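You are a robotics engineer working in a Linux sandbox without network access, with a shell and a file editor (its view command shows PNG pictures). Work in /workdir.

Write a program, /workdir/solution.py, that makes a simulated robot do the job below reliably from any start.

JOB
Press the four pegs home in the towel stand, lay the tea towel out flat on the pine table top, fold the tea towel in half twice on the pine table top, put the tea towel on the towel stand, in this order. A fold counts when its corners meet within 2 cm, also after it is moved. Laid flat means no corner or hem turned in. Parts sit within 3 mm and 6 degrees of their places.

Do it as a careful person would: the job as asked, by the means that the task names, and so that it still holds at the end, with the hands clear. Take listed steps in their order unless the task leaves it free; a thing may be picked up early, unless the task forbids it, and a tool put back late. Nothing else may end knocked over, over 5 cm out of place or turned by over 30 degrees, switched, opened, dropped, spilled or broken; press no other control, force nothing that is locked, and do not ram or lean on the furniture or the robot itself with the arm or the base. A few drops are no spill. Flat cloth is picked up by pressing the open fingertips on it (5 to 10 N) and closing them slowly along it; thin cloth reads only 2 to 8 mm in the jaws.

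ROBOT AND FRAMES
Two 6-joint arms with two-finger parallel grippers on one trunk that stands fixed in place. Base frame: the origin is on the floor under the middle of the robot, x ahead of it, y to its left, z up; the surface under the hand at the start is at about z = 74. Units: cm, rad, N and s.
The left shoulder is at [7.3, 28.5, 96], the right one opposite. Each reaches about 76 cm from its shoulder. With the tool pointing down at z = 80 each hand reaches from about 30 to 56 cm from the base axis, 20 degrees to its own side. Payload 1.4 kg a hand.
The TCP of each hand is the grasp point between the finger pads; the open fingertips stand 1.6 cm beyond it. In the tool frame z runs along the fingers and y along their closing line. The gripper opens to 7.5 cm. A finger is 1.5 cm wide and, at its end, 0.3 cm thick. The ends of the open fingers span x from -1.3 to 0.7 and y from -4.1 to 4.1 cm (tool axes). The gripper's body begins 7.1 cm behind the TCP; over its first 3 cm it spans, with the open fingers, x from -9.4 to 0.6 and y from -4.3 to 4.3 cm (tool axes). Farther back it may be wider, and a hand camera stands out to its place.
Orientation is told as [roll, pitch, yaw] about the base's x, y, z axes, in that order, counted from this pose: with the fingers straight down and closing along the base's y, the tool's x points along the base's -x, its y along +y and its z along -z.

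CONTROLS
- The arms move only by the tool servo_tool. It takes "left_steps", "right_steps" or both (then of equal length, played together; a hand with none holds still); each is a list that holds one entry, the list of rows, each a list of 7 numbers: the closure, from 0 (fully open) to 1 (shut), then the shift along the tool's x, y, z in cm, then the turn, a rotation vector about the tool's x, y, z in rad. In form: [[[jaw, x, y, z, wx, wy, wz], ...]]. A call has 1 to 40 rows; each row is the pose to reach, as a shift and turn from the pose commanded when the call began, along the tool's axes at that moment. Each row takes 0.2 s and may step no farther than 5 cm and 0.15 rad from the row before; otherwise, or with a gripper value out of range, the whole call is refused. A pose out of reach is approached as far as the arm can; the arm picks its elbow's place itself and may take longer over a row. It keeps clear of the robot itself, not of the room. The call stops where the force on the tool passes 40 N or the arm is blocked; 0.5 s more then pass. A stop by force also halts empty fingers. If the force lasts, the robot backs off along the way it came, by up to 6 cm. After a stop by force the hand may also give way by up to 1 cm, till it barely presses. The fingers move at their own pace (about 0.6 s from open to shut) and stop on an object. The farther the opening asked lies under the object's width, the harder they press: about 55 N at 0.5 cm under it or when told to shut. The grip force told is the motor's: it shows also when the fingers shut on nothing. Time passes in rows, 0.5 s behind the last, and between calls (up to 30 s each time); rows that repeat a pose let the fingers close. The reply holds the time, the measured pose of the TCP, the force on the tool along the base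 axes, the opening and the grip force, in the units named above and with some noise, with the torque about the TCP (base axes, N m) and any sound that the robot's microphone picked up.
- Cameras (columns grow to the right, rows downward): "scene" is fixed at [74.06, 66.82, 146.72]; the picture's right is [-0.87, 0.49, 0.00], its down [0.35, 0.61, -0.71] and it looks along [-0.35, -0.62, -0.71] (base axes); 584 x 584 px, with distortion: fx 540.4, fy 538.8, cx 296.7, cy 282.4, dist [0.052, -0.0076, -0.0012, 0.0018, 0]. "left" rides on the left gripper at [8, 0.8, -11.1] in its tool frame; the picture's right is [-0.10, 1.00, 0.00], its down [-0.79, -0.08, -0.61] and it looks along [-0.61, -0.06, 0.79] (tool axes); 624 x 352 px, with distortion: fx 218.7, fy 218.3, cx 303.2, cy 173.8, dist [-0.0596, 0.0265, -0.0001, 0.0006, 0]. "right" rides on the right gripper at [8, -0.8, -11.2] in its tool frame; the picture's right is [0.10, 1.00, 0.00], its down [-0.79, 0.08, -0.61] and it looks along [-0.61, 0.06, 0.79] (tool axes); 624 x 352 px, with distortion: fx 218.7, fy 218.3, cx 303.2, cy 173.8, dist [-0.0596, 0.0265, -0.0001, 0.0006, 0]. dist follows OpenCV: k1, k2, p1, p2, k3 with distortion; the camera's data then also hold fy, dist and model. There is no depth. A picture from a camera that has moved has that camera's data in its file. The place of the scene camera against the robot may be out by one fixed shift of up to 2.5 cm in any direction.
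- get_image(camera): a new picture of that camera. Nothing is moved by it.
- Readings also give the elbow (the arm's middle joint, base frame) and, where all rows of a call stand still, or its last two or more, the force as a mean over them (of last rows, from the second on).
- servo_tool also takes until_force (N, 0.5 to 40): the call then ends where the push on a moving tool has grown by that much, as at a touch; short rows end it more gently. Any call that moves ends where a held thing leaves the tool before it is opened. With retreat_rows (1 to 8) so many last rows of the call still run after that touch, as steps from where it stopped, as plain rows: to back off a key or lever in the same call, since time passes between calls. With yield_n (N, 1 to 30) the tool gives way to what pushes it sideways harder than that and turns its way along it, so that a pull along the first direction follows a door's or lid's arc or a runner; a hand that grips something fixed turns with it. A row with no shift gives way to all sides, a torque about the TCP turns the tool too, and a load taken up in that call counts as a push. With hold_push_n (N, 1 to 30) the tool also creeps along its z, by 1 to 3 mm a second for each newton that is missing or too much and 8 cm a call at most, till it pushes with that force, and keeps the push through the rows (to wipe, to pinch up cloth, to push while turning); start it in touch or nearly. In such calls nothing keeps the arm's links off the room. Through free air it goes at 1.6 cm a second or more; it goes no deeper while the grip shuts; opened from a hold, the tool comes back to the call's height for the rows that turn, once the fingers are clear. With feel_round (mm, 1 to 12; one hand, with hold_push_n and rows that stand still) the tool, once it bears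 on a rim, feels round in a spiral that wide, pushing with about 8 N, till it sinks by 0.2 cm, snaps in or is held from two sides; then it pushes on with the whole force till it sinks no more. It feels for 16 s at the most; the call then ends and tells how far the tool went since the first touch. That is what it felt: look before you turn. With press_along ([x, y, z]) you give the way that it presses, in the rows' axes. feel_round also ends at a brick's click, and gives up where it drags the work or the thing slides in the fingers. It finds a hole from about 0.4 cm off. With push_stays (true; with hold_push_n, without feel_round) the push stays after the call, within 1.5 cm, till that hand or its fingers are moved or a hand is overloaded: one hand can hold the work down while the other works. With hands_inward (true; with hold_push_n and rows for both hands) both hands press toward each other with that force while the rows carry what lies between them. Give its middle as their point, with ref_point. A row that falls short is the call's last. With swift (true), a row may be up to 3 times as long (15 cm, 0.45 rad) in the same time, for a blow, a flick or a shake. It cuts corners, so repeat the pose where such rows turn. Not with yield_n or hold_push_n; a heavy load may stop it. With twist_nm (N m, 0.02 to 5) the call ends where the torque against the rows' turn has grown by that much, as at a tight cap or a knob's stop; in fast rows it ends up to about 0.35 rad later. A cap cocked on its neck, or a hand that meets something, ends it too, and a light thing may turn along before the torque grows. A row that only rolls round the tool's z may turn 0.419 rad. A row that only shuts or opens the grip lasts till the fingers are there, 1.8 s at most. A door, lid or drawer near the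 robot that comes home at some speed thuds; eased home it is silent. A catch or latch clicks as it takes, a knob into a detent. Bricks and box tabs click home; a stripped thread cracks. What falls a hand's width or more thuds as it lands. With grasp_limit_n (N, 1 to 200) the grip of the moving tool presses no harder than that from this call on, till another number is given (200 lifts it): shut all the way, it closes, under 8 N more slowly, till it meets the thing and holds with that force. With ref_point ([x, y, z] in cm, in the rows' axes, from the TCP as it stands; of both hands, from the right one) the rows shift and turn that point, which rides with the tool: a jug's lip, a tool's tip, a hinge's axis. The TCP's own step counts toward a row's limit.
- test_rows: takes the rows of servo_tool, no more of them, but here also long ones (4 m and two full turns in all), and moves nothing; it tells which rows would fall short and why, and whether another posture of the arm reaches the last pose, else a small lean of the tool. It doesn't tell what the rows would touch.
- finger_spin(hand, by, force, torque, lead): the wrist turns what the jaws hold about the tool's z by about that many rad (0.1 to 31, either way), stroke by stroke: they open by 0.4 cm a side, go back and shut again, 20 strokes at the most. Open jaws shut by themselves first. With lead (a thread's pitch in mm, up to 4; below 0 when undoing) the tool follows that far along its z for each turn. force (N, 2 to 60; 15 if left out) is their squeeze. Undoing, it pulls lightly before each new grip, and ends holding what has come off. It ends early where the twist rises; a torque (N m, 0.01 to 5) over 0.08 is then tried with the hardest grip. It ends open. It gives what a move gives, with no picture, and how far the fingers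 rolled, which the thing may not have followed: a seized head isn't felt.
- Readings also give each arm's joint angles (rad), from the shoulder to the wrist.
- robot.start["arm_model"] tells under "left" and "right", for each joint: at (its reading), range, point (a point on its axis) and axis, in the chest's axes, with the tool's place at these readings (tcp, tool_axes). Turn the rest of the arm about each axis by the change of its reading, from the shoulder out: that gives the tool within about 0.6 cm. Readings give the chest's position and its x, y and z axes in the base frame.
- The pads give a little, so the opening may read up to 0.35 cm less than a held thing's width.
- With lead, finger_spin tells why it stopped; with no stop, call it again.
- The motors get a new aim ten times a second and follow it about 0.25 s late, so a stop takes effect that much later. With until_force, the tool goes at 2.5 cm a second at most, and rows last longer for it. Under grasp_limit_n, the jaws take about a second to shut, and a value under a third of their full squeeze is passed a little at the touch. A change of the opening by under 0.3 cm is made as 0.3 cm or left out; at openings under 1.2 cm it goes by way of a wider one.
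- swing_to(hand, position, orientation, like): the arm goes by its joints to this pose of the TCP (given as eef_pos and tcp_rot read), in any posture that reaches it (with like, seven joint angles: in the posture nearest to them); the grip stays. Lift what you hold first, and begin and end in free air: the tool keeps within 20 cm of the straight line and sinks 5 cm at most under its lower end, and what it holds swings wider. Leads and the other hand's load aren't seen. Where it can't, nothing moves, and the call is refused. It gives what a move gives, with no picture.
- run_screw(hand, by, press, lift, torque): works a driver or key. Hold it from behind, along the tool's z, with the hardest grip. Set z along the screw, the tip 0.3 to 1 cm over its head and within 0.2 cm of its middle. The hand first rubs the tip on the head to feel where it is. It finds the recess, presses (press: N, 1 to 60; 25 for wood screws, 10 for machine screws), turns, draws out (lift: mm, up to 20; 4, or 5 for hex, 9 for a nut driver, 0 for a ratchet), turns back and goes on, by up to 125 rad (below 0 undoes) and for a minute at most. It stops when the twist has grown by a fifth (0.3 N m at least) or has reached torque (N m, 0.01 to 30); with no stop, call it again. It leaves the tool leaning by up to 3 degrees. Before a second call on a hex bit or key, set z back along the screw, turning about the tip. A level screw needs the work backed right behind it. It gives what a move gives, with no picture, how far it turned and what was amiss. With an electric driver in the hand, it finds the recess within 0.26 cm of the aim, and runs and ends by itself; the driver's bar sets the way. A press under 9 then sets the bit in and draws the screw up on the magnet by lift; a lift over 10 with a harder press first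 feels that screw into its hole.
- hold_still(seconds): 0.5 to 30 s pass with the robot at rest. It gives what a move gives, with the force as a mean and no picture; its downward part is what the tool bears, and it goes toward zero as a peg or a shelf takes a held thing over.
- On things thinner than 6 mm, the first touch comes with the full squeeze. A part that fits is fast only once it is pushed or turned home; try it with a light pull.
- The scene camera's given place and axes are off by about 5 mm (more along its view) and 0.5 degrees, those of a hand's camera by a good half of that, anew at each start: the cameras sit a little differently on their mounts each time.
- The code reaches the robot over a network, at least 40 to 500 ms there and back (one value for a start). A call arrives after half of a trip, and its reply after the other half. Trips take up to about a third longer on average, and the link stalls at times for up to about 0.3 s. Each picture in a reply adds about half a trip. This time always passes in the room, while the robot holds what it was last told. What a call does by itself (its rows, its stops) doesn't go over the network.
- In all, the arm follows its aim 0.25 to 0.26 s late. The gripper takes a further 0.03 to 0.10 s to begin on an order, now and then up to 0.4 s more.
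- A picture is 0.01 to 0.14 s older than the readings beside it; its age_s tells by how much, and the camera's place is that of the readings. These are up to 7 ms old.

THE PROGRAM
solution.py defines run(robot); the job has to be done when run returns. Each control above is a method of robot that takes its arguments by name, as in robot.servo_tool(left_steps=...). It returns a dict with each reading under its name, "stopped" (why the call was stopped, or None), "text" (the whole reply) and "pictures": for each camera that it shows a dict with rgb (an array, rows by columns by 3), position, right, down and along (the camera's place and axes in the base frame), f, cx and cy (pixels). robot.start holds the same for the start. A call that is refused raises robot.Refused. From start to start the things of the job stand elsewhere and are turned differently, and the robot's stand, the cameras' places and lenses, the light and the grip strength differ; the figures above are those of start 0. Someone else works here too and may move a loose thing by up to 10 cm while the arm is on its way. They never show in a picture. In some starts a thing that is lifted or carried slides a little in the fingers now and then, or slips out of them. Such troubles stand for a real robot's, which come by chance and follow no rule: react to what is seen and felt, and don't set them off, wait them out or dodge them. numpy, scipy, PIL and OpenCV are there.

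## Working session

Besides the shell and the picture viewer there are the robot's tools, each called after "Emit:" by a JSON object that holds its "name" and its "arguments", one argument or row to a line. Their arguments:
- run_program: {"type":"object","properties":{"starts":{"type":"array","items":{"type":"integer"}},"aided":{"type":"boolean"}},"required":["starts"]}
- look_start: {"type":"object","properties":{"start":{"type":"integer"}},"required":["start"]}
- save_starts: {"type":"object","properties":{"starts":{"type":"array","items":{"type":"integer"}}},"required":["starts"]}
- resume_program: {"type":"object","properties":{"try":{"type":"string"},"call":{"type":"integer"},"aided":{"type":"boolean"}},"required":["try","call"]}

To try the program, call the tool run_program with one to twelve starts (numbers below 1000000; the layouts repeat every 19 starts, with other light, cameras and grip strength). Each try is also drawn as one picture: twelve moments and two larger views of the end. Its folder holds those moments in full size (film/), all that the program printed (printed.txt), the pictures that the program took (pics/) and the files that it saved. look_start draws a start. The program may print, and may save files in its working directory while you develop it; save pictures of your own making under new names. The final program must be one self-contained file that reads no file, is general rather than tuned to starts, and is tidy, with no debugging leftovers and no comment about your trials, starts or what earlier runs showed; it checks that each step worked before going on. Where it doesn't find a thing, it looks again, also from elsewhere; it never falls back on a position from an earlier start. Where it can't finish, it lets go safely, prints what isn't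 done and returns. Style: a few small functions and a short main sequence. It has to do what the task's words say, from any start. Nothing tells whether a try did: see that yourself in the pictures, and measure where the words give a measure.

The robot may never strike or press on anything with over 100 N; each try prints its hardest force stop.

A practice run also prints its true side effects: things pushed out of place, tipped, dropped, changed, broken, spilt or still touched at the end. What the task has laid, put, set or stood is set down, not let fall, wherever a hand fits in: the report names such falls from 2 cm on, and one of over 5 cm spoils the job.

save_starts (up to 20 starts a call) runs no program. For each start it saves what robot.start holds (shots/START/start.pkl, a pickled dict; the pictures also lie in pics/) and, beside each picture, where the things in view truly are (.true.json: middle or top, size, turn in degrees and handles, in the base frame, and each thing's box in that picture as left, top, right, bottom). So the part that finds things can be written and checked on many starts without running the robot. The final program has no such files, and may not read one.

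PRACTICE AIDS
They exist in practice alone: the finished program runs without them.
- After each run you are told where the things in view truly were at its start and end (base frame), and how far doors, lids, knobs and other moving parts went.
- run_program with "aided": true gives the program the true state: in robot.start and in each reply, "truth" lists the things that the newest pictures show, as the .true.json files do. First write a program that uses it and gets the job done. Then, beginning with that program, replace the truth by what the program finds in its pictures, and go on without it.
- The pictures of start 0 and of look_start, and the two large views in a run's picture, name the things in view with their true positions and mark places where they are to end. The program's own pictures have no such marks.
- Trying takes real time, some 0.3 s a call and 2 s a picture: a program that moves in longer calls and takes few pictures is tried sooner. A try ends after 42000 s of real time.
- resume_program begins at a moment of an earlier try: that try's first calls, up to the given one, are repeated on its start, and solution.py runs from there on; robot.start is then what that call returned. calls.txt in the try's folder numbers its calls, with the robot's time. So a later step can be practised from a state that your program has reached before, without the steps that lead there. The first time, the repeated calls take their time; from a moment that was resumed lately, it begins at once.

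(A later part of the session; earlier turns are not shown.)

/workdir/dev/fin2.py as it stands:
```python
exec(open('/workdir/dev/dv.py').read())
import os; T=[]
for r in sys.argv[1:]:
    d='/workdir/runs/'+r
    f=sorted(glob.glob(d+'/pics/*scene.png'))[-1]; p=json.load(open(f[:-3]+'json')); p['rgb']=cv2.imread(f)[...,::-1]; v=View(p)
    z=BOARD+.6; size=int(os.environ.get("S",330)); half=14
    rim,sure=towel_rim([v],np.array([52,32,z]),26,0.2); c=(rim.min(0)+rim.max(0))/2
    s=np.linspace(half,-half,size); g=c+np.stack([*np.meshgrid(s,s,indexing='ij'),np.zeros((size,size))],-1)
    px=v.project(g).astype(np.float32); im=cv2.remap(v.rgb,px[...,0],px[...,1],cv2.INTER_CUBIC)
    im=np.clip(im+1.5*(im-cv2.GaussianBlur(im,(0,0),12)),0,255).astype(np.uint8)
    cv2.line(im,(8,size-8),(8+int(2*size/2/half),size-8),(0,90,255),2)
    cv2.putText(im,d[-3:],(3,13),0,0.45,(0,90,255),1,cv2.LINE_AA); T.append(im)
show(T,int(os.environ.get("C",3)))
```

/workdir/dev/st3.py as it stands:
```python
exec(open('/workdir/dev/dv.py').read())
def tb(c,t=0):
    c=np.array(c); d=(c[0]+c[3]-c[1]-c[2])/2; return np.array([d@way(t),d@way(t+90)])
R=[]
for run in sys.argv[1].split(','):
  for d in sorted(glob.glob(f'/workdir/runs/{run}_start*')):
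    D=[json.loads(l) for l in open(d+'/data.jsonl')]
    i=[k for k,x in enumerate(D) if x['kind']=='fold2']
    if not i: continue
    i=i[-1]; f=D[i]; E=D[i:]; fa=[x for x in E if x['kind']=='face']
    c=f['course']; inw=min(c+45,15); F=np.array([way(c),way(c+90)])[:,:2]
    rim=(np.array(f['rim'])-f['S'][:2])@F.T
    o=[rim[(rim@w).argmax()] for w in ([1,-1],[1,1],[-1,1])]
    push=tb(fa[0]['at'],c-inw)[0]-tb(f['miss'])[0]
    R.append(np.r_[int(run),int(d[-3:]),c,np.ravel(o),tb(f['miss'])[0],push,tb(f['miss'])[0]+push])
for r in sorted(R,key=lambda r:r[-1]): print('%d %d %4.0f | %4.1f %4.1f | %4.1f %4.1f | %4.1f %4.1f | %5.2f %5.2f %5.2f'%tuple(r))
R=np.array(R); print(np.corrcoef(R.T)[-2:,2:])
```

Emit:
{"name": "run_program", "arguments": {
  "starts": [329,323,318,310,305,296,295,283,281,269,259,273],
  "aided": true
}}

```text
start 329: the program ran to its end; ended at 1220 s after 831 calls; force stops 0; side effects: none; picture: runs/157_start329/film.png
truly, at the start (base frame, cm): towel stand middle [50.0, 33.9, 74.8], turned -97.0 degrees; pine peg middle [35.8, -19.5, 77.4], turned -89.0 degrees; pine peg middle [35.9, -24.7, 77.4], turned -89.0 degrees; pine peg middle [36.0, -29.9, 77.4], turned -89.0 degrees; pine peg middle [36.0, -35.1, 77.4], turned -89.0 degrees; tea towel middle [58.4, -30.1, 75.2], its own corners [[44.1, -16.2, 74.1], [46.0, -40.5, 74.1], [71.2, -42.8, 74.1], [70.9, -19.5, 74.1]], 48% lying open; pine table top top [69.5, 40.0, 74.0], turned -90.0 degrees; towel stand top [50.0, 33.9, 75.7], turned -97.0 degrees; peg tray middle [35.9, -27.3, 74.6], turned -89.0 degrees
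truly, at the end (base frame, cm): towel stand middle [49.8, 33.9, 74.8], turned -96.0 degrees; pine peg middle [39.0, 47.4, 77.5], turned 4.0 degrees; pine peg middle [63.3, 44.7, 77.5], turned -2.0 degrees; pine peg middle [60.6, 20.5, 77.5], turned -10.0 degrees; pine peg middle [36.4, 23.1, 77.5], turned -3.0 degrees; tea towel middle [50.1, 34.5, 76.3], its own corners [[39.2, 29.4, 76.3], [38.7, 29.5, 75.8], [38.3, 30.5, 76.0], [39.6, 29.0, 76.2]], 27% lying open; pine table top top [69.5, 40.0, 74.0], turned -90.0 degrees; towel stand top [49.8, 33.9, 75.7], turned -96.0 degrees; peg tray middle [35.9, -27.3, 74.6], turned -89.0 degrees
real s 2194

start 323: the program ran to its end; ended at 955 s after 653 calls; force stops 0; side effects: none; picture: runs/157_start323/film.png
truly, at the start (base frame, cm): towel stand middle [47.8, 27.0, 74.8], turned -93.0 degrees; pine peg middle [35.9, -19.9, 77.4], turned -88.0 degrees; pine peg middle [36.2, -25.0, 77.4], turned -88.0 degrees; pine peg middle [36.4, -30.2, 77.4], turned -88.0 degrees; pine peg middle [36.6, -35.4, 77.4], turned -88.0 degrees; tea towel middle [58.4, -30.1, 75.2], its own corners [[44.1, -16.2, 74.1], [46.0, -40.5, 74.1], [71.2, -42.8, 74.1], [70.9, -19.5, 74.1]], 48% lying open; pine table top top [69.5, 40.0, 74.0], turned -90.0 degrees; towel stand top [47.8, 27.0, 75.7], turned -93.0 degrees; peg tray middle [36.3, -27.6, 74.6], turned -88.0 degrees
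truly, at the end (base frame, cm): towel stand middle [47.8, 27.0, 74.8], turned -93.0 degrees; pine peg middle [59.2, 14.1, 77.5], turned -35.0 degrees; pine peg middle [60.7, 38.5, 77.5], turned -6.0 degrees; pine peg middle [36.3, 40.0, 77.5], turned 15.0 degrees; tea towel middle [49.0, 27.4, 76.4], its own corners [[37.2, 25.3, 76.3], [37.6, 24.2, 75.8], [36.6, 24.8, 75.8], [37.2, 24.2, 76.2]], 28% lying open; pine table top top [69.5, 40.0, 74.0], turned -90.0 degrees; towel stand top [47.8, 27.0, 75.7], turned -93.0 degrees; peg tray middle [36.3, -27.7, 74.6], turned -88.0 degrees
real s 1818

start 318: the program ran to its end; ended at 828 s after 662 calls; force stops 0; side effects: none; picture: runs/157_start318/film.png
truly, at the start (base frame, cm): towel stand middle [52.2, 27.8, 74.8], turned -106.0 degrees; pine peg middle [36.8, -23.6, 77.4], turned -91.0 degrees; pine peg middle [36.7, -28.8, 77.4], turned -91.0 degrees; pine peg middle [36.6, -34.0, 77.4], turned -91.0 degrees; pine peg middle [36.5, -39.2, 77.4], turned -91.0 degrees; tea towel middle [58.4, -30.1, 75.2], its own corners [[44.1, -16.2, 74.1], [46.0, -40.5, 74.1], [71.2, -42.8, 74.1], [70.9, -19.5, 74.1]], 48% lying open; pine table top top [69.5, 40.0, 74.0], turned -90.0 degrees; towel stand top [52.2, 27.8, 75.7], turned -106.0 degrees; peg tray middle [36.6, -31.4, 74.6], turned -91.0 degrees
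truly, at the end (base frame, cm): towel stand middle [51.9, 27.8, 74.8], turned -106.0 degrees; pine peg middle [43.4, 42.8, 77.5], turned 4.0 degrees; pine peg middle [67.0, 36.3, 77.5], turned -9.0 degrees; pine peg middle [60.4, 12.7, 77.5], turned -19.0 degrees; pine peg middle [36.9, 19.4, 77.5], turned -6.0 degrees; tea towel middle [52.9, 28.6, 76.4], its own corners [[41.1, 26.7, 76.3], [41.6, 27.3, 75.8], [39.9, 27.0, 75.9], [40.6, 26.8, 76.1]], 28% lying open; pine table top top [69.5, 40.0, 74.0], turned -90.0 degrees; towel stand top [51.9, 27.8, 75.7], turned -106.0 degrees; peg tray middle [36.6, -31.4, 74.6], turned -91.0 degrees
real s 1592

start 310: the program ran to its end; ended at 840 s after 613 calls; force stops 0; side effects: none; picture: runs/157_start310/film.png
truly, at the start (base frame, cm): towel stand middle [50.0, 33.9, 74.8], turned -97.0 degrees; pine peg middle [35.8, -19.5, 77.4], turned -89.0 degrees; pine peg middle [35.9, -24.7, 77.4], turned -89.0 degrees; pine peg middle [36.0, -29.9, 77.4], turned -89.0 degrees; pine peg middle [36.0, -35.1, 77.4], turned -89.0 degrees; tea towel middle [58.4, -30.1, 75.2], its own corners [[44.1, -16.2, 74.1], [46.0, -40.5, 74.1], [71.2, -42.8, 74.1], [70.9, -19.5, 74.1]], 48% lying open; pine table top top [69.5, 40.0, 74.0], turned -90.0 degrees; towel stand top [50.0, 33.9, 75.7], turned -97.0 degrees; peg tray middle [35.9, -27.3, 74.6], turned -89.0 degrees
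truly, at the end (base frame, cm): towel stand middle [49.8, 33.8, 74.8], turned -97.0 degrees; pine peg middle [60.4, 20.2, 77.5], turned -33.0 degrees; pine peg middle [63.4, 44.3, 77.5], turned -2.0 degrees; pine peg middle [39.2, 47.5, 77.6], turned 20.0 degrees; pine peg middle [36.1, 23.2, 77.5], turned -6.0 degrees; tea towel middle [50.1, 33.9, 76.1], its own corners [[38.6, 30.1, 76.3], [38.4, 30.1, 75.8], [38.2, 30.4, 75.9], [38.3, 30.7, 76.3]], 27% lying open; pine table top top [69.5, 40.0, 74.0], turned -90.0 degrees; towel stand top [49.8, 33.8, 75.7], turned -97.0 degrees; peg tray middle [35.9, -27.3, 74.6], turned -89.0 degrees
real s 1554

start 305: the program ran to its end; ended at 918 s after 629 calls; force stops 0; side effects: none; picture: runs/157_start305/film.png
truly, at the start (base frame, cm): towel stand middle [51.6, 34.0, 74.8], turned -111.0 degrees; pine peg middle [37.6, -23.8, 77.4], turned -94.0 degrees; pine peg middle [37.2, -29.0, 77.4], turned -94.0 degrees; pine peg middle [36.9, -34.2, 77.4], turned -94.0 degrees; pine peg middle [36.5, -39.4, 77.4], turned -94.0 degrees; tea towel middle [58.4, -30.1, 75.2], its own corners [[44.1, -16.2, 74.1], [46.0, -40.5, 74.1], [71.2, -42.8, 74.1], [70.9, -19.5, 74.1]], 48% lying open; pine table top top [69.5, 40.0, 74.0], turned -90.0 degrees; towel stand top [51.6, 34.0, 75.7], turned -111.0 degrees; peg tray middle [37.1, -31.6, 74.6], turned -94.0 degrees
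truly, at the end (base frame, cm): towel stand middle [51.5, 34.0, 74.8], turned -111.0 degrees; pine peg middle [67.2, 41.0, 77.5], turned -10.0 degrees; pine peg middle [44.4, 49.7, 77.5], turned 12.0 degrees; pine peg middle [35.6, 27.0, 77.5], turned -9.0 degrees; pine peg middle [58.5, 18.2, 77.5], turned -2.0 degrees; tea towel middle [52.4, 35.3, 76.5], its own corners [[40.2, 31.7, 76.0], [41.2, 32.3, 75.8], [40.7, 32.9, 75.9], [40.7, 31.9, 75.9]], 27% lying open; pine table top top [69.5, 40.0, 74.0], turned -90.0 degrees; towel stand top [51.5, 34.0, 75.7], turned -111.0 degrees; peg tray middle [37.1, -31.6, 74.6], turned -94.0 degrees
real s 1705

start 296: the program ran to its end; ended at 1030 s after 683 calls; force stops 0; side effects: none; picture: runs/157_start296/film.png
truly, at the start (base frame, cm): towel stand middle [51.5, 37.4, 74.8], turned -100.0 degrees; pine peg middle [36.8, -21.0, 77.4], turned -94.0 degrees; pine peg middle [36.4, -26.2, 77.4], turned -94.0 degrees; pine peg middle [36.1, -31.4, 77.4], turned -94.0 degrees; pine peg middle [35.8, -36.5, 77.4], turned -94.0 degrees; tea towel middle [58.4, -30.1, 75.2], its own corners [[44.1, -16.2, 74.1], [46.0, -40.5, 74.1], [71.2, -42.8, 74.1], [70.9, -19.5, 74.1]], 48% lying open; pine table top top [69.5, 40.0, 74.0], turned -90.0 degrees; towel stand top [51.5, 37.4, 75.7], turned -100.0 degrees; peg tray middle [36.3, -28.8, 74.6], turned -94.0 degrees
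truly, at the end (base frame, cm): towel stand middle [51.5, 37.4, 74.8], turned -100.0 degrees; pine peg middle [61.2, 23.2, 77.5], turned -31.0 degrees; pine peg middle [65.7, 47.2, 77.5], turned 0.0 degrees; pine peg middle [41.7, 51.6, 77.5], turned 23.0 degrees; pine peg middle [37.2, 27.6, 77.5], turned -1.0 degrees; tea towel middle [52.7, 37.2, 76.2], its own corners [[41.4, 33.9, 76.3], [41.3, 33.5, 75.8], [40.2, 34.0, 75.8], [41.1, 33.2, 76.1]], 28% lying open; pine table top top [69.5, 40.0, 74.0], turned -90.0 degrees; towel stand top [51.5, 37.4, 75.7], turned -100.0 degrees; peg tray middle [36.3, -28.8, 74.6], turned -94.0 degrees
real s 1899

start 295: the program ran to its end; ended at 768 s after 608 calls; force stops 0; side effects: none; picture: runs/157_start295/film.png
truly, at the start (base frame, cm): towel stand middle [51.4, 29.5, 74.8], turned -75.0 degrees; pine peg middle [36.8, -19.6, 77.4], turned -87.0 degrees; pine peg middle [37.1, -24.8, 77.4], turned -87.0 degrees; pine peg middle [37.3, -30.0, 77.4], turned -87.0 degrees; pine peg middle [37.6, -35.2, 77.4], turned -87.0 degrees; tea towel middle [58.4, -30.1, 75.2], its own corners [[44.1, -16.2, 74.1], [46.0, -40.5, 74.1], [71.2, -42.8, 74.1], [70.9, -19.5, 74.1]], 48% lying open; pine table top top [69.5, 40.0, 74.0], turned -90.0 degrees; towel stand top [51.4, 29.5, 75.7], turned -75.0 degrees; peg tray middle [37.2, -27.4, 74.6], turned -87.0 degrees
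truly, at the end (base frame, cm): towel stand middle [50.9, 29.4, 74.8], turned -75.0 degrees; pine peg middle [65.8, 20.7, 77.5], turned -29.0 degrees; pine peg middle [59.6, 44.3, 77.5], turned -1.0 degrees; pine peg middle [36.0, 38.1, 77.5], turned 8.0 degrees; pine peg middle [42.4, 14.4, 77.6], turned -13.0 degrees; tea towel middle [51.6, 30.6, 76.2], its own corners [[41.8, 23.6, 76.3], [41.2, 24.5, 75.8], [40.8, 23.9, 76.0], [41.4, 23.7, 76.1]], 28% lying open; pine table top top [69.5, 40.0, 74.0], turned -90.0 degrees; towel stand top [50.9, 29.4, 75.7], turned -75.0 degrees; peg tray middle [37.2, -27.4, 74.6], turned -87.0 degrees
real s 1462

start 283: the program ran to its end; ended at 1024 s after 656 calls; force stops 0; side effects: none; picture: runs/157_start283/film.png
truly, at the start (base frame, cm): towel stand middle [49.2, 34.2, 74.8], turned -74.0 degrees; pine peg middle [37.0, -23.4, 77.4], turned -89.0 degrees; pine peg middle [37.1, -28.6, 77.4], turned -89.0 degrees; pine peg middle [37.1, -33.8, 77.4], turned -89.0 degrees; pine peg middle [37.2, -39.0, 77.4], turned -89.0 degrees; tea towel middle [58.4, -30.1, 75.2], its own corners [[44.1, -16.2, 74.1], [46.0, -40.5, 74.1], [71.2, -42.8, 74.1], [70.9, -19.5, 74.1]], 48% lying open; pine table top top [69.5, 40.0, 74.0], turned -90.0 degrees; towel stand top [49.2, 34.2, 75.7], turned -74.0 degrees; peg tray middle [37.1, -31.2, 74.6], turned -89.0 degrees
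truly, at the end (base frame, cm): towel stand middle [49.2, 34.2, 74.8], turned -74.0 degrees; pine peg middle [57.6, 49.3, 77.5], turned 3.0 degrees; pine peg middle [34.1, 42.6, 77.5], turned 10.0 degrees; pine peg middle [64.2, 25.8, 77.5], turned 10.0 degrees; pine peg middle [40.7, 19.3, 77.5], turned -3.0 degrees; tea towel middle [50.4, 34.8, 76.2], its own corners [[40.0, 28.0, 76.3], [39.8, 28.1, 75.8], [39.8, 28.7, 76.0], [39.8, 29.1, 76.1]], 27% lying open; pine table top top [69.5, 40.0, 74.0], turned -90.0 degrees; towel stand top [49.2, 34.2, 75.7], turned -74.0 degrees; peg tray middle [37.1, -31.2, 74.6], turned -89.0 degrees
real s 1926

start 281: the program ran to its end; ended at 1170 s after 677 calls; force stops 0; side effects: none; picture: runs/157_start281/film.png
truly, at the start (base frame, cm): towel stand middle [51.7, 41.1, 74.8], turned -104.0 degrees; pine peg middle [36.8, -19.1, 77.4], turned -89.0 degrees; pine peg middle [36.9, -24.3, 77.4], turned -89.0 degrees; pine peg middle [36.9, -29.5, 77.4], turned -89.0 degrees; pine peg middle [37.0, -34.7, 77.4], turned -89.0 degrees; tea towel middle [58.4, -30.1, 75.2], its own corners [[44.1, -16.2, 74.1], [46.0, -40.5, 74.1], [71.2, -42.8, 74.1], [70.9, -19.5, 74.1]], 48% lying open; pine table top top [69.5, 40.0, 74.0], turned -90.0 degrees; towel stand top [51.7, 41.1, 75.7], turned -104.0 degrees; peg tray middle [36.9, -26.9, 74.6], turned -89.0 degrees
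truly, at the end (base frame, cm): towel stand middle [51.7, 41.1, 74.8], turned -104.0 degrees; pine peg middle [60.5, 26.3, 77.5], turned -80.0 degrees; pine peg middle [42.8, 55.9, 77.5], turned 21.0 degrees; pine peg middle [66.5, 50.0, 77.5], turned 9.0 degrees; pine peg middle [36.8, 32.3, 77.5], turned 18.0 degrees; tea towel middle [53.1, 41.6, 76.2], its own corners [[41.9, 36.5, 76.2], [41.8, 37.0, 75.9], [41.6, 36.9, 76.1], [41.8, 37.4, 76.2]], 27% lying open; pine table top top [69.5, 40.0, 74.0], turned -90.0 degrees; towel stand top [51.7, 41.1, 75.7], turned -104.0 degrees; peg tray middle [36.9, -26.9, 74.6], turned -89.0 degrees
Trying a peg again: the peg is not in the fingers.
real s 2020

start 269: the program ran to its end; ended at 955 s after 633 calls; force stops 0; side effects: none; picture: runs/157_start269/film.png
truly, at the start (base frame, cm): towel stand middle [51.1, 34.1, 74.8], turned -65.0 degrees; pine peg middle [35.9, -23.4, 77.4], turned -89.0 degrees; pine peg middle [36.0, -28.6, 77.4], turned -89.0 degrees; pine peg middle [36.1, -33.8, 77.4], turned -89.0 degrees; pine peg middle [36.2, -39.0, 77.4], turned -89.0 degrees; tea towel middle [58.4, -30.1, 75.2], its own corners [[44.1, -16.2, 74.1], [46.0, -40.5, 74.1], [71.2, -42.8, 74.1], [70.9, -19.5, 74.1]], 48% lying open; pine table top top [69.5, 40.0, 74.0], turned -90.0 degrees; towel stand top [51.1, 34.1, 75.7], turned -65.0 degrees; peg tray middle [36.0, -31.2, 74.6], turned -89.0 degrees
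truly, at the end (base frame, cm): towel stand middle [51.0, 34.1, 74.8], turned -65.0 degrees; pine peg middle [34.8, 40.1, 77.5], turned 4.0 degrees; pine peg middle [57.0, 50.3, 77.5], turned 9.0 degrees; pine peg middle [67.2, 28.2, 77.5], turned 1.0 degrees; pine peg middle [45.1, 17.9, 77.5], turned -6.0 degrees; tea towel middle [51.5, 35.3, 76.5], its own corners [[43.3, 26.4, 76.3], [43.1, 26.5, 75.8], [42.9, 26.6, 76.0], [43.4, 26.7, 76.1]], 27% lying open; pine table top top [69.5, 40.0, 74.0], turned -90.0 degrees; towel stand top [51.0, 34.1, 75.7], turned -65.0 degrees; peg tray middle [36.0, -31.2, 74.6], turned -89.0 degrees
real s 1685

start 259: the program ran to its end; ended at 956 s after 735 calls; force stops 0; side effects: none; picture: runs/157_start259/film.png
truly, at the start (base frame, cm): towel stand middle [51.6, 34.6, 74.8], turned -71.0 degrees; pine peg middle [36.3, -24.1, 77.4], turned -87.0 degrees; pine peg middle [36.5, -29.3, 77.4], turned -87.0 degrees; pine peg middle [36.7, -34.5, 77.4], turned -87.0 degrees; pine peg middle [37.0, -39.7, 77.4], turned -87.0 degrees; tea towel middle [58.4, -30.1, 75.2], its own corners [[44.1, -16.2, 74.1], [46.0, -40.5, 74.1], [71.2, -42.8, 74.1], [70.9, -19.5, 74.1]], 48% lying open; pine table top top [69.5, 40.0, 74.0], turned -90.0 degrees; towel stand top [51.6, 34.6, 75.7], turned -71.0 degrees; peg tray middle [36.6, -31.9, 74.6], turned -87.0 degrees
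truly, at the end (base frame, cm): towel stand middle [51.7, 34.6, 74.8], turned -71.0 degrees; pine peg middle [36.2, 42.3, 77.5], turned 6.0 degrees; pine peg middle [59.3, 50.1, 77.5], turned 14.0 degrees; pine peg middle [67.1, 27.0, 77.5], turned 3.0 degrees; pine peg middle [44.0, 19.2, 77.5], turned -2.0 degrees; tea towel middle [52.2, 35.7, 76.4], its own corners [[42.2, 28.5, 76.3], [42.3, 28.4, 75.8], [42.1, 28.5, 75.9], [42.1, 29.4, 76.1]], 26% lying open; pine table top top [69.5, 40.0, 74.0], turned -90.0 degrees; towel stand top [51.7, 34.6, 75.7], turned -71.0 degrees; peg tray middle [36.6, -31.9, 74.6], turned -87.0 degrees
real s 1906

start 273: the program ran to its end; ended at 830 s after 641 calls; force stops 0; side effects: none; picture: runs/157_start273/film.png
truly, at the start (base frame, cm): towel stand middle [48.9, 41.0, 74.8], turned -74.0 degrees; pine peg middle [37.4, -23.5, 77.4], turned -94.0 degrees; pine peg middle [37.1, -28.7, 77.4], turned -94.0 degrees; pine peg middle [36.8, -33.9, 77.4], turned -94.0 degrees; pine peg middle [36.5, -39.1, 77.4], turned -94.0 degrees; tea towel middle [58.4, -30.1, 75.2], its own corners [[44.1, -16.2, 74.1], [46.0, -40.5, 74.1], [71.2, -42.8, 74.1], [70.9, -19.5, 74.1]], 48% lying open; pine table top top [69.5, 40.0, 74.0], turned -90.0 degrees; towel stand top [48.9, 41.0, 75.7], turned -74.0 degrees; peg tray middle [37.0, -31.3, 74.6], turned -94.0 degrees
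truly, at the end (base frame, cm): towel stand middle [48.9, 41.0, 74.8], turned -74.0 degrees; pine peg middle [33.8, 49.4, 77.5], turned 13.0 degrees; pine peg middle [57.3, 56.1, 77.5], turned 11.0 degrees; pine peg middle [64.0, 32.7, 77.5], turned -7.0 degrees; pine peg middle [40.5, 25.9, 77.5], turned 6.0 degrees; tea towel middle [50.0, 42.1, 76.6], its own corners [[39.9, 35.6, 76.2], [40.8, 35.0, 75.8], [40.4, 35.0, 75.9], [41.0, 35.2, 76.1]], 26% lying open; pine table top top [69.5, 40.0, 74.0], turned -90.0 degrees; towel stand top [48.9, 41.0, 75.7], turned -74.0 degrees; peg tray middle [36.9, -31.3, 74.6], turned -94.0 degrees
real s 1576
```

```bash
cd /workdir; python3 dev/st.py 157 0; python3 dev/st2.py 157; python3 dev/st3.py 157 | head -12; grep -h "RETRY\|GAVE" runs/157_*/log.txt | cut -c1-120; grep -c "edge grip" runs/157_*/log.txt | tr '\n' ' ' | sed 's/runs.157_start//g; s/.log.txt//g'; S=300 C=4 python3 dev/fin2.py $(cd runs; ls -d 157_*)
```

```text
run start course Sx | fold2 | iron | slide | end | spreads | grips jaws
157 259  -16 31.2 | -0.2  0.2 | -0.2  0.2 | -0.3  0.2 | -0.3  0.4 | 1.1 1.0 0.9 1.1 | 1 -0.1 -2.4
157 269  -16 29.7 |  0.2 -0.4 |  0.1 -0.4 |  0.1 -0.4 |  0.3  0.1 | 0.9 0.8 0.9 0.6 | 1  0.7 -2.4
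157 273  -16 28.9 | -0.3  0.2 | -0.3  0.2 | -0.3  0.3 | -0.3  0.3 | 1.3 1.3 1.5 1.2 | 1  0.8 -2.2
157 281  -16 28.4 |  0.2  0.3 |  0.1  0.3 |  0.1  0.3 |  0.1  0.1 | 0.9 0.9 0.9 0.9 | 1  0.5 -2.3
157 283  -19 31.1 | -0.2  0.2 | -0.3  0.2 | -0.3  0.2 |  0.0  0.2 | 0.9 1.1 1.1 1.1 | 1 -0.1 -2.1
157 295  -14 29.9 |  0.5 -0.1 |  0.4 -0.2 |  0.3 -0.1 |  0.8 -0.2 | 0.9 0.9 1.1 1.2 | 1  0.8 -2.1
157 296  -21 31.1 | -0.2  0.0 | -0.2  0.1 | -0.3  0.1 |  0.5  0.2 | 1.4 1.4 1.4 1.3 | 1 -0.1 -1.4
157 305  -12 30.3 |  0.5 -0.8 |  0.4 -0.8 |  0.4 -0.9 |  0.2 -0.9 | 1.4 1.3 1.6 1.3 | 1  0.8 -2.8
157 310  -15 29.4 |  0.3  0.1 |  0.2  0.1 |  0.0  0.1 | -0.0  0.2 | 0.8 0.7 1.4 0.8 | 1  1.5 -1.9
157 318  -15 31.2 | -0.1 -0.1 | -0.1 -0.2 | -0.1 -0.2 |  0.4 -0.1 | 1.4 1.4 1.4 1.7 | 1  0.5 -2.3
157 323  -23 30.4 | -0.3  0.0 | -0.4  0.0 | -0.4  0.0 | -0.1  0.2 | 1.5 1.6 1.7 1.3 | 1  0.6 -2.3
157 329  -11 30.1 |  0.5 -0.2 |  0.5 -0.2 |  0.5 -0.2 |  1.2  0.1 | 1.6 1.6 1.6 2.0 | 1  0.8 -2.7
157 [ 0.08 -0.06  0.01 -0.06 -0.03 -0.06  0.24  0.05] [0.31 0.29 0.3  0.3  0.3  0.33 0.43 0.33]
iron [-0.07  0.  ] [0.04 0.04]
slide [-0.04  0.  ] [0.05 0.05]
carry [0.26 0.11] [0.3  0.19]
run start course len| Rlook | Llook | Rend | Lend | drag | miss push top
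157 310  -15 18.2 | 18.5  0.5 11.9 | 17.6 -2.5 11.9 |  2.8  1.3 |  1.3 -2.0 |  0.0  0.0 |  0.33 -0.29 3.4
157 269  -16 18.6 | 18.5  0.9 11.9 | 16.8 -2.4 11.8 |  2.8  1.2 |  1.3 -2.5 |  0.0  0.0 |  0.22 -0.15 4.1
157 305  -12 19.2 | 16.9  1.2 12.1 | 16.2 -3.1 11.9 |  2.7  1.6 |  1.1 -3.1 | -0.0 -0.3 |  0.53 -0.13 3.0
157 283  -19 19.5 | 17.7  0.8 11.9 | 15.2 -3.1 11.6 |  2.5  1.7 |  1.2 -2.5 | -0.1  0.1 | -0.16 -0.13 2.8
157 259  -16 18.8 | 17.5  0.5 12.0 | 15.7 -2.6 12.0 |  2.4  1.3 |  1.0 -2.3 |  0.3 -0.2 | -0.15 -0.12 3.5
157 295  -14 18.3 | 18.0  0.7 12.1 | 17.0 -1.9 11.8 |  2.5  1.3 |  1.0 -1.7 | -0.0  0.0 |  0.45 -0.11 3.1
157 281  -16 19.1 | 18.4  1.5 11.9 | 16.6 -2.0 11.9 |  2.6  1.9 |  1.2 -2.0 | -1.2 -0.5 |  0.18 -0.11 3.9
157 296  -21 18.7 | 17.6  0.8 11.8 | 14.5 -1.3 12.1 |  1.1  1.5 | -0.6 -1.0 | -0.5  0.2 | -0.22 -0.09 2.6
157 273  -16 19.8 | 18.8  1.7 12.0 | 17.2 -2.7 11.9 |  2.5  2.1 |  1.0 -2.3 | -0.2  0.1 | -0.26 -0.07 4.7
157 323  -23 18.7 | 17.8  2.2 11.8 | 14.1 -0.8 12.0 |  1.6  2.1 |  0.1 -1.0 | -1.0  0.3 | -0.33 -0.07 4.0
157 318  -15 18.6 | 17.3 -0.1 11.9 | 15.9 -2.8 11.9 |  2.1  1.3 |  0.6 -1.6 | -0.1 -0.0 | -0.12 -0.02 2.8
157 329  -11 19.1 | 17.9  1.6 11.9 | 17.3 -2.6 11.5 |  3.2  1.6 |  1.8 -2.9 |  0.1 -0.2 |  0.50  0.00 4.4
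157 323  -23 | 16.0 -1.2 | 14.8 19.2 | -0.1 19.5 | -0.33 -0.07 -0.40
157 273  -16 | 15.4 -1.0 | 14.7 18.1 | -0.3 19.7 | -0.26 -0.07 -0.33
157 296  -21 | 16.1 -1.4 | 15.1 19.8 | -0.6 19.1 | -0.22 -0.09 -0.31
157 283  -19 | 15.7  0.0 | 14.7 19.9 | -0.9 19.9 | -0.16 -0.13 -0.29
157 259  -16 | 16.3 -0.1 | 14.0 19.7 | -1.3 19.5 | -0.15 -0.12 -0.27
157 318  -15 | 16.1 -2.4 | 16.4 18.6 |  0.8 18.9 | -0.12 -0.02 -0.14
157 310  -15 | 16.7 -1.1 | 16.2 17.8 | -0.2 19.7 |  0.33 -0.29  0.03
157 269  -16 | 16.3 -1.3 | 15.1 18.7 | -0.0 19.5 |  0.22 -0.15  0.07
157 281  -16 | 16.6 -1.7 | 15.8 18.3 |  0.6 19.3 |  0.18 -0.11  0.08
157 295  -14 | 16.7 -1.6 | 16.0 19.0 | -0.4 19.0 |  0.45 -0.11  0.34
157 305  -12 | 15.6 -1.4 | 15.4 18.7 |  0.1 19.8 |  0.53 -0.13  0.39
157 329  -11 | 16.0 -1.1 | 15.6 17.5 | -0.2 19.9 |  0.50  0.00  0.50
 264.1 c152 p39 RETRY the peg is not in the fingers
 129.1 c80 p20 RETRY not in [true [35.8, -19.5, 77.4] tilt 0 inhand [-3.2, -13.8, 10.8] tohole ]
 970.0 c654 p167 RETRY left behind [0.06, 3.94, 0.0]
259:8 269:6 273:6 281:6 283:6 295:6 296:6 305:6 310:6 318:6 323:6 329:9 
numpy/lib/_function_base_impl.py:3065: RuntimeWarning: invalid value encountered in divide
  c /= stddev[:, None]
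numpy/lib/_function_base_impl.py:3066: RuntimeWarning: invalid value encountered in divide
  c /= stddev[None, :]
```

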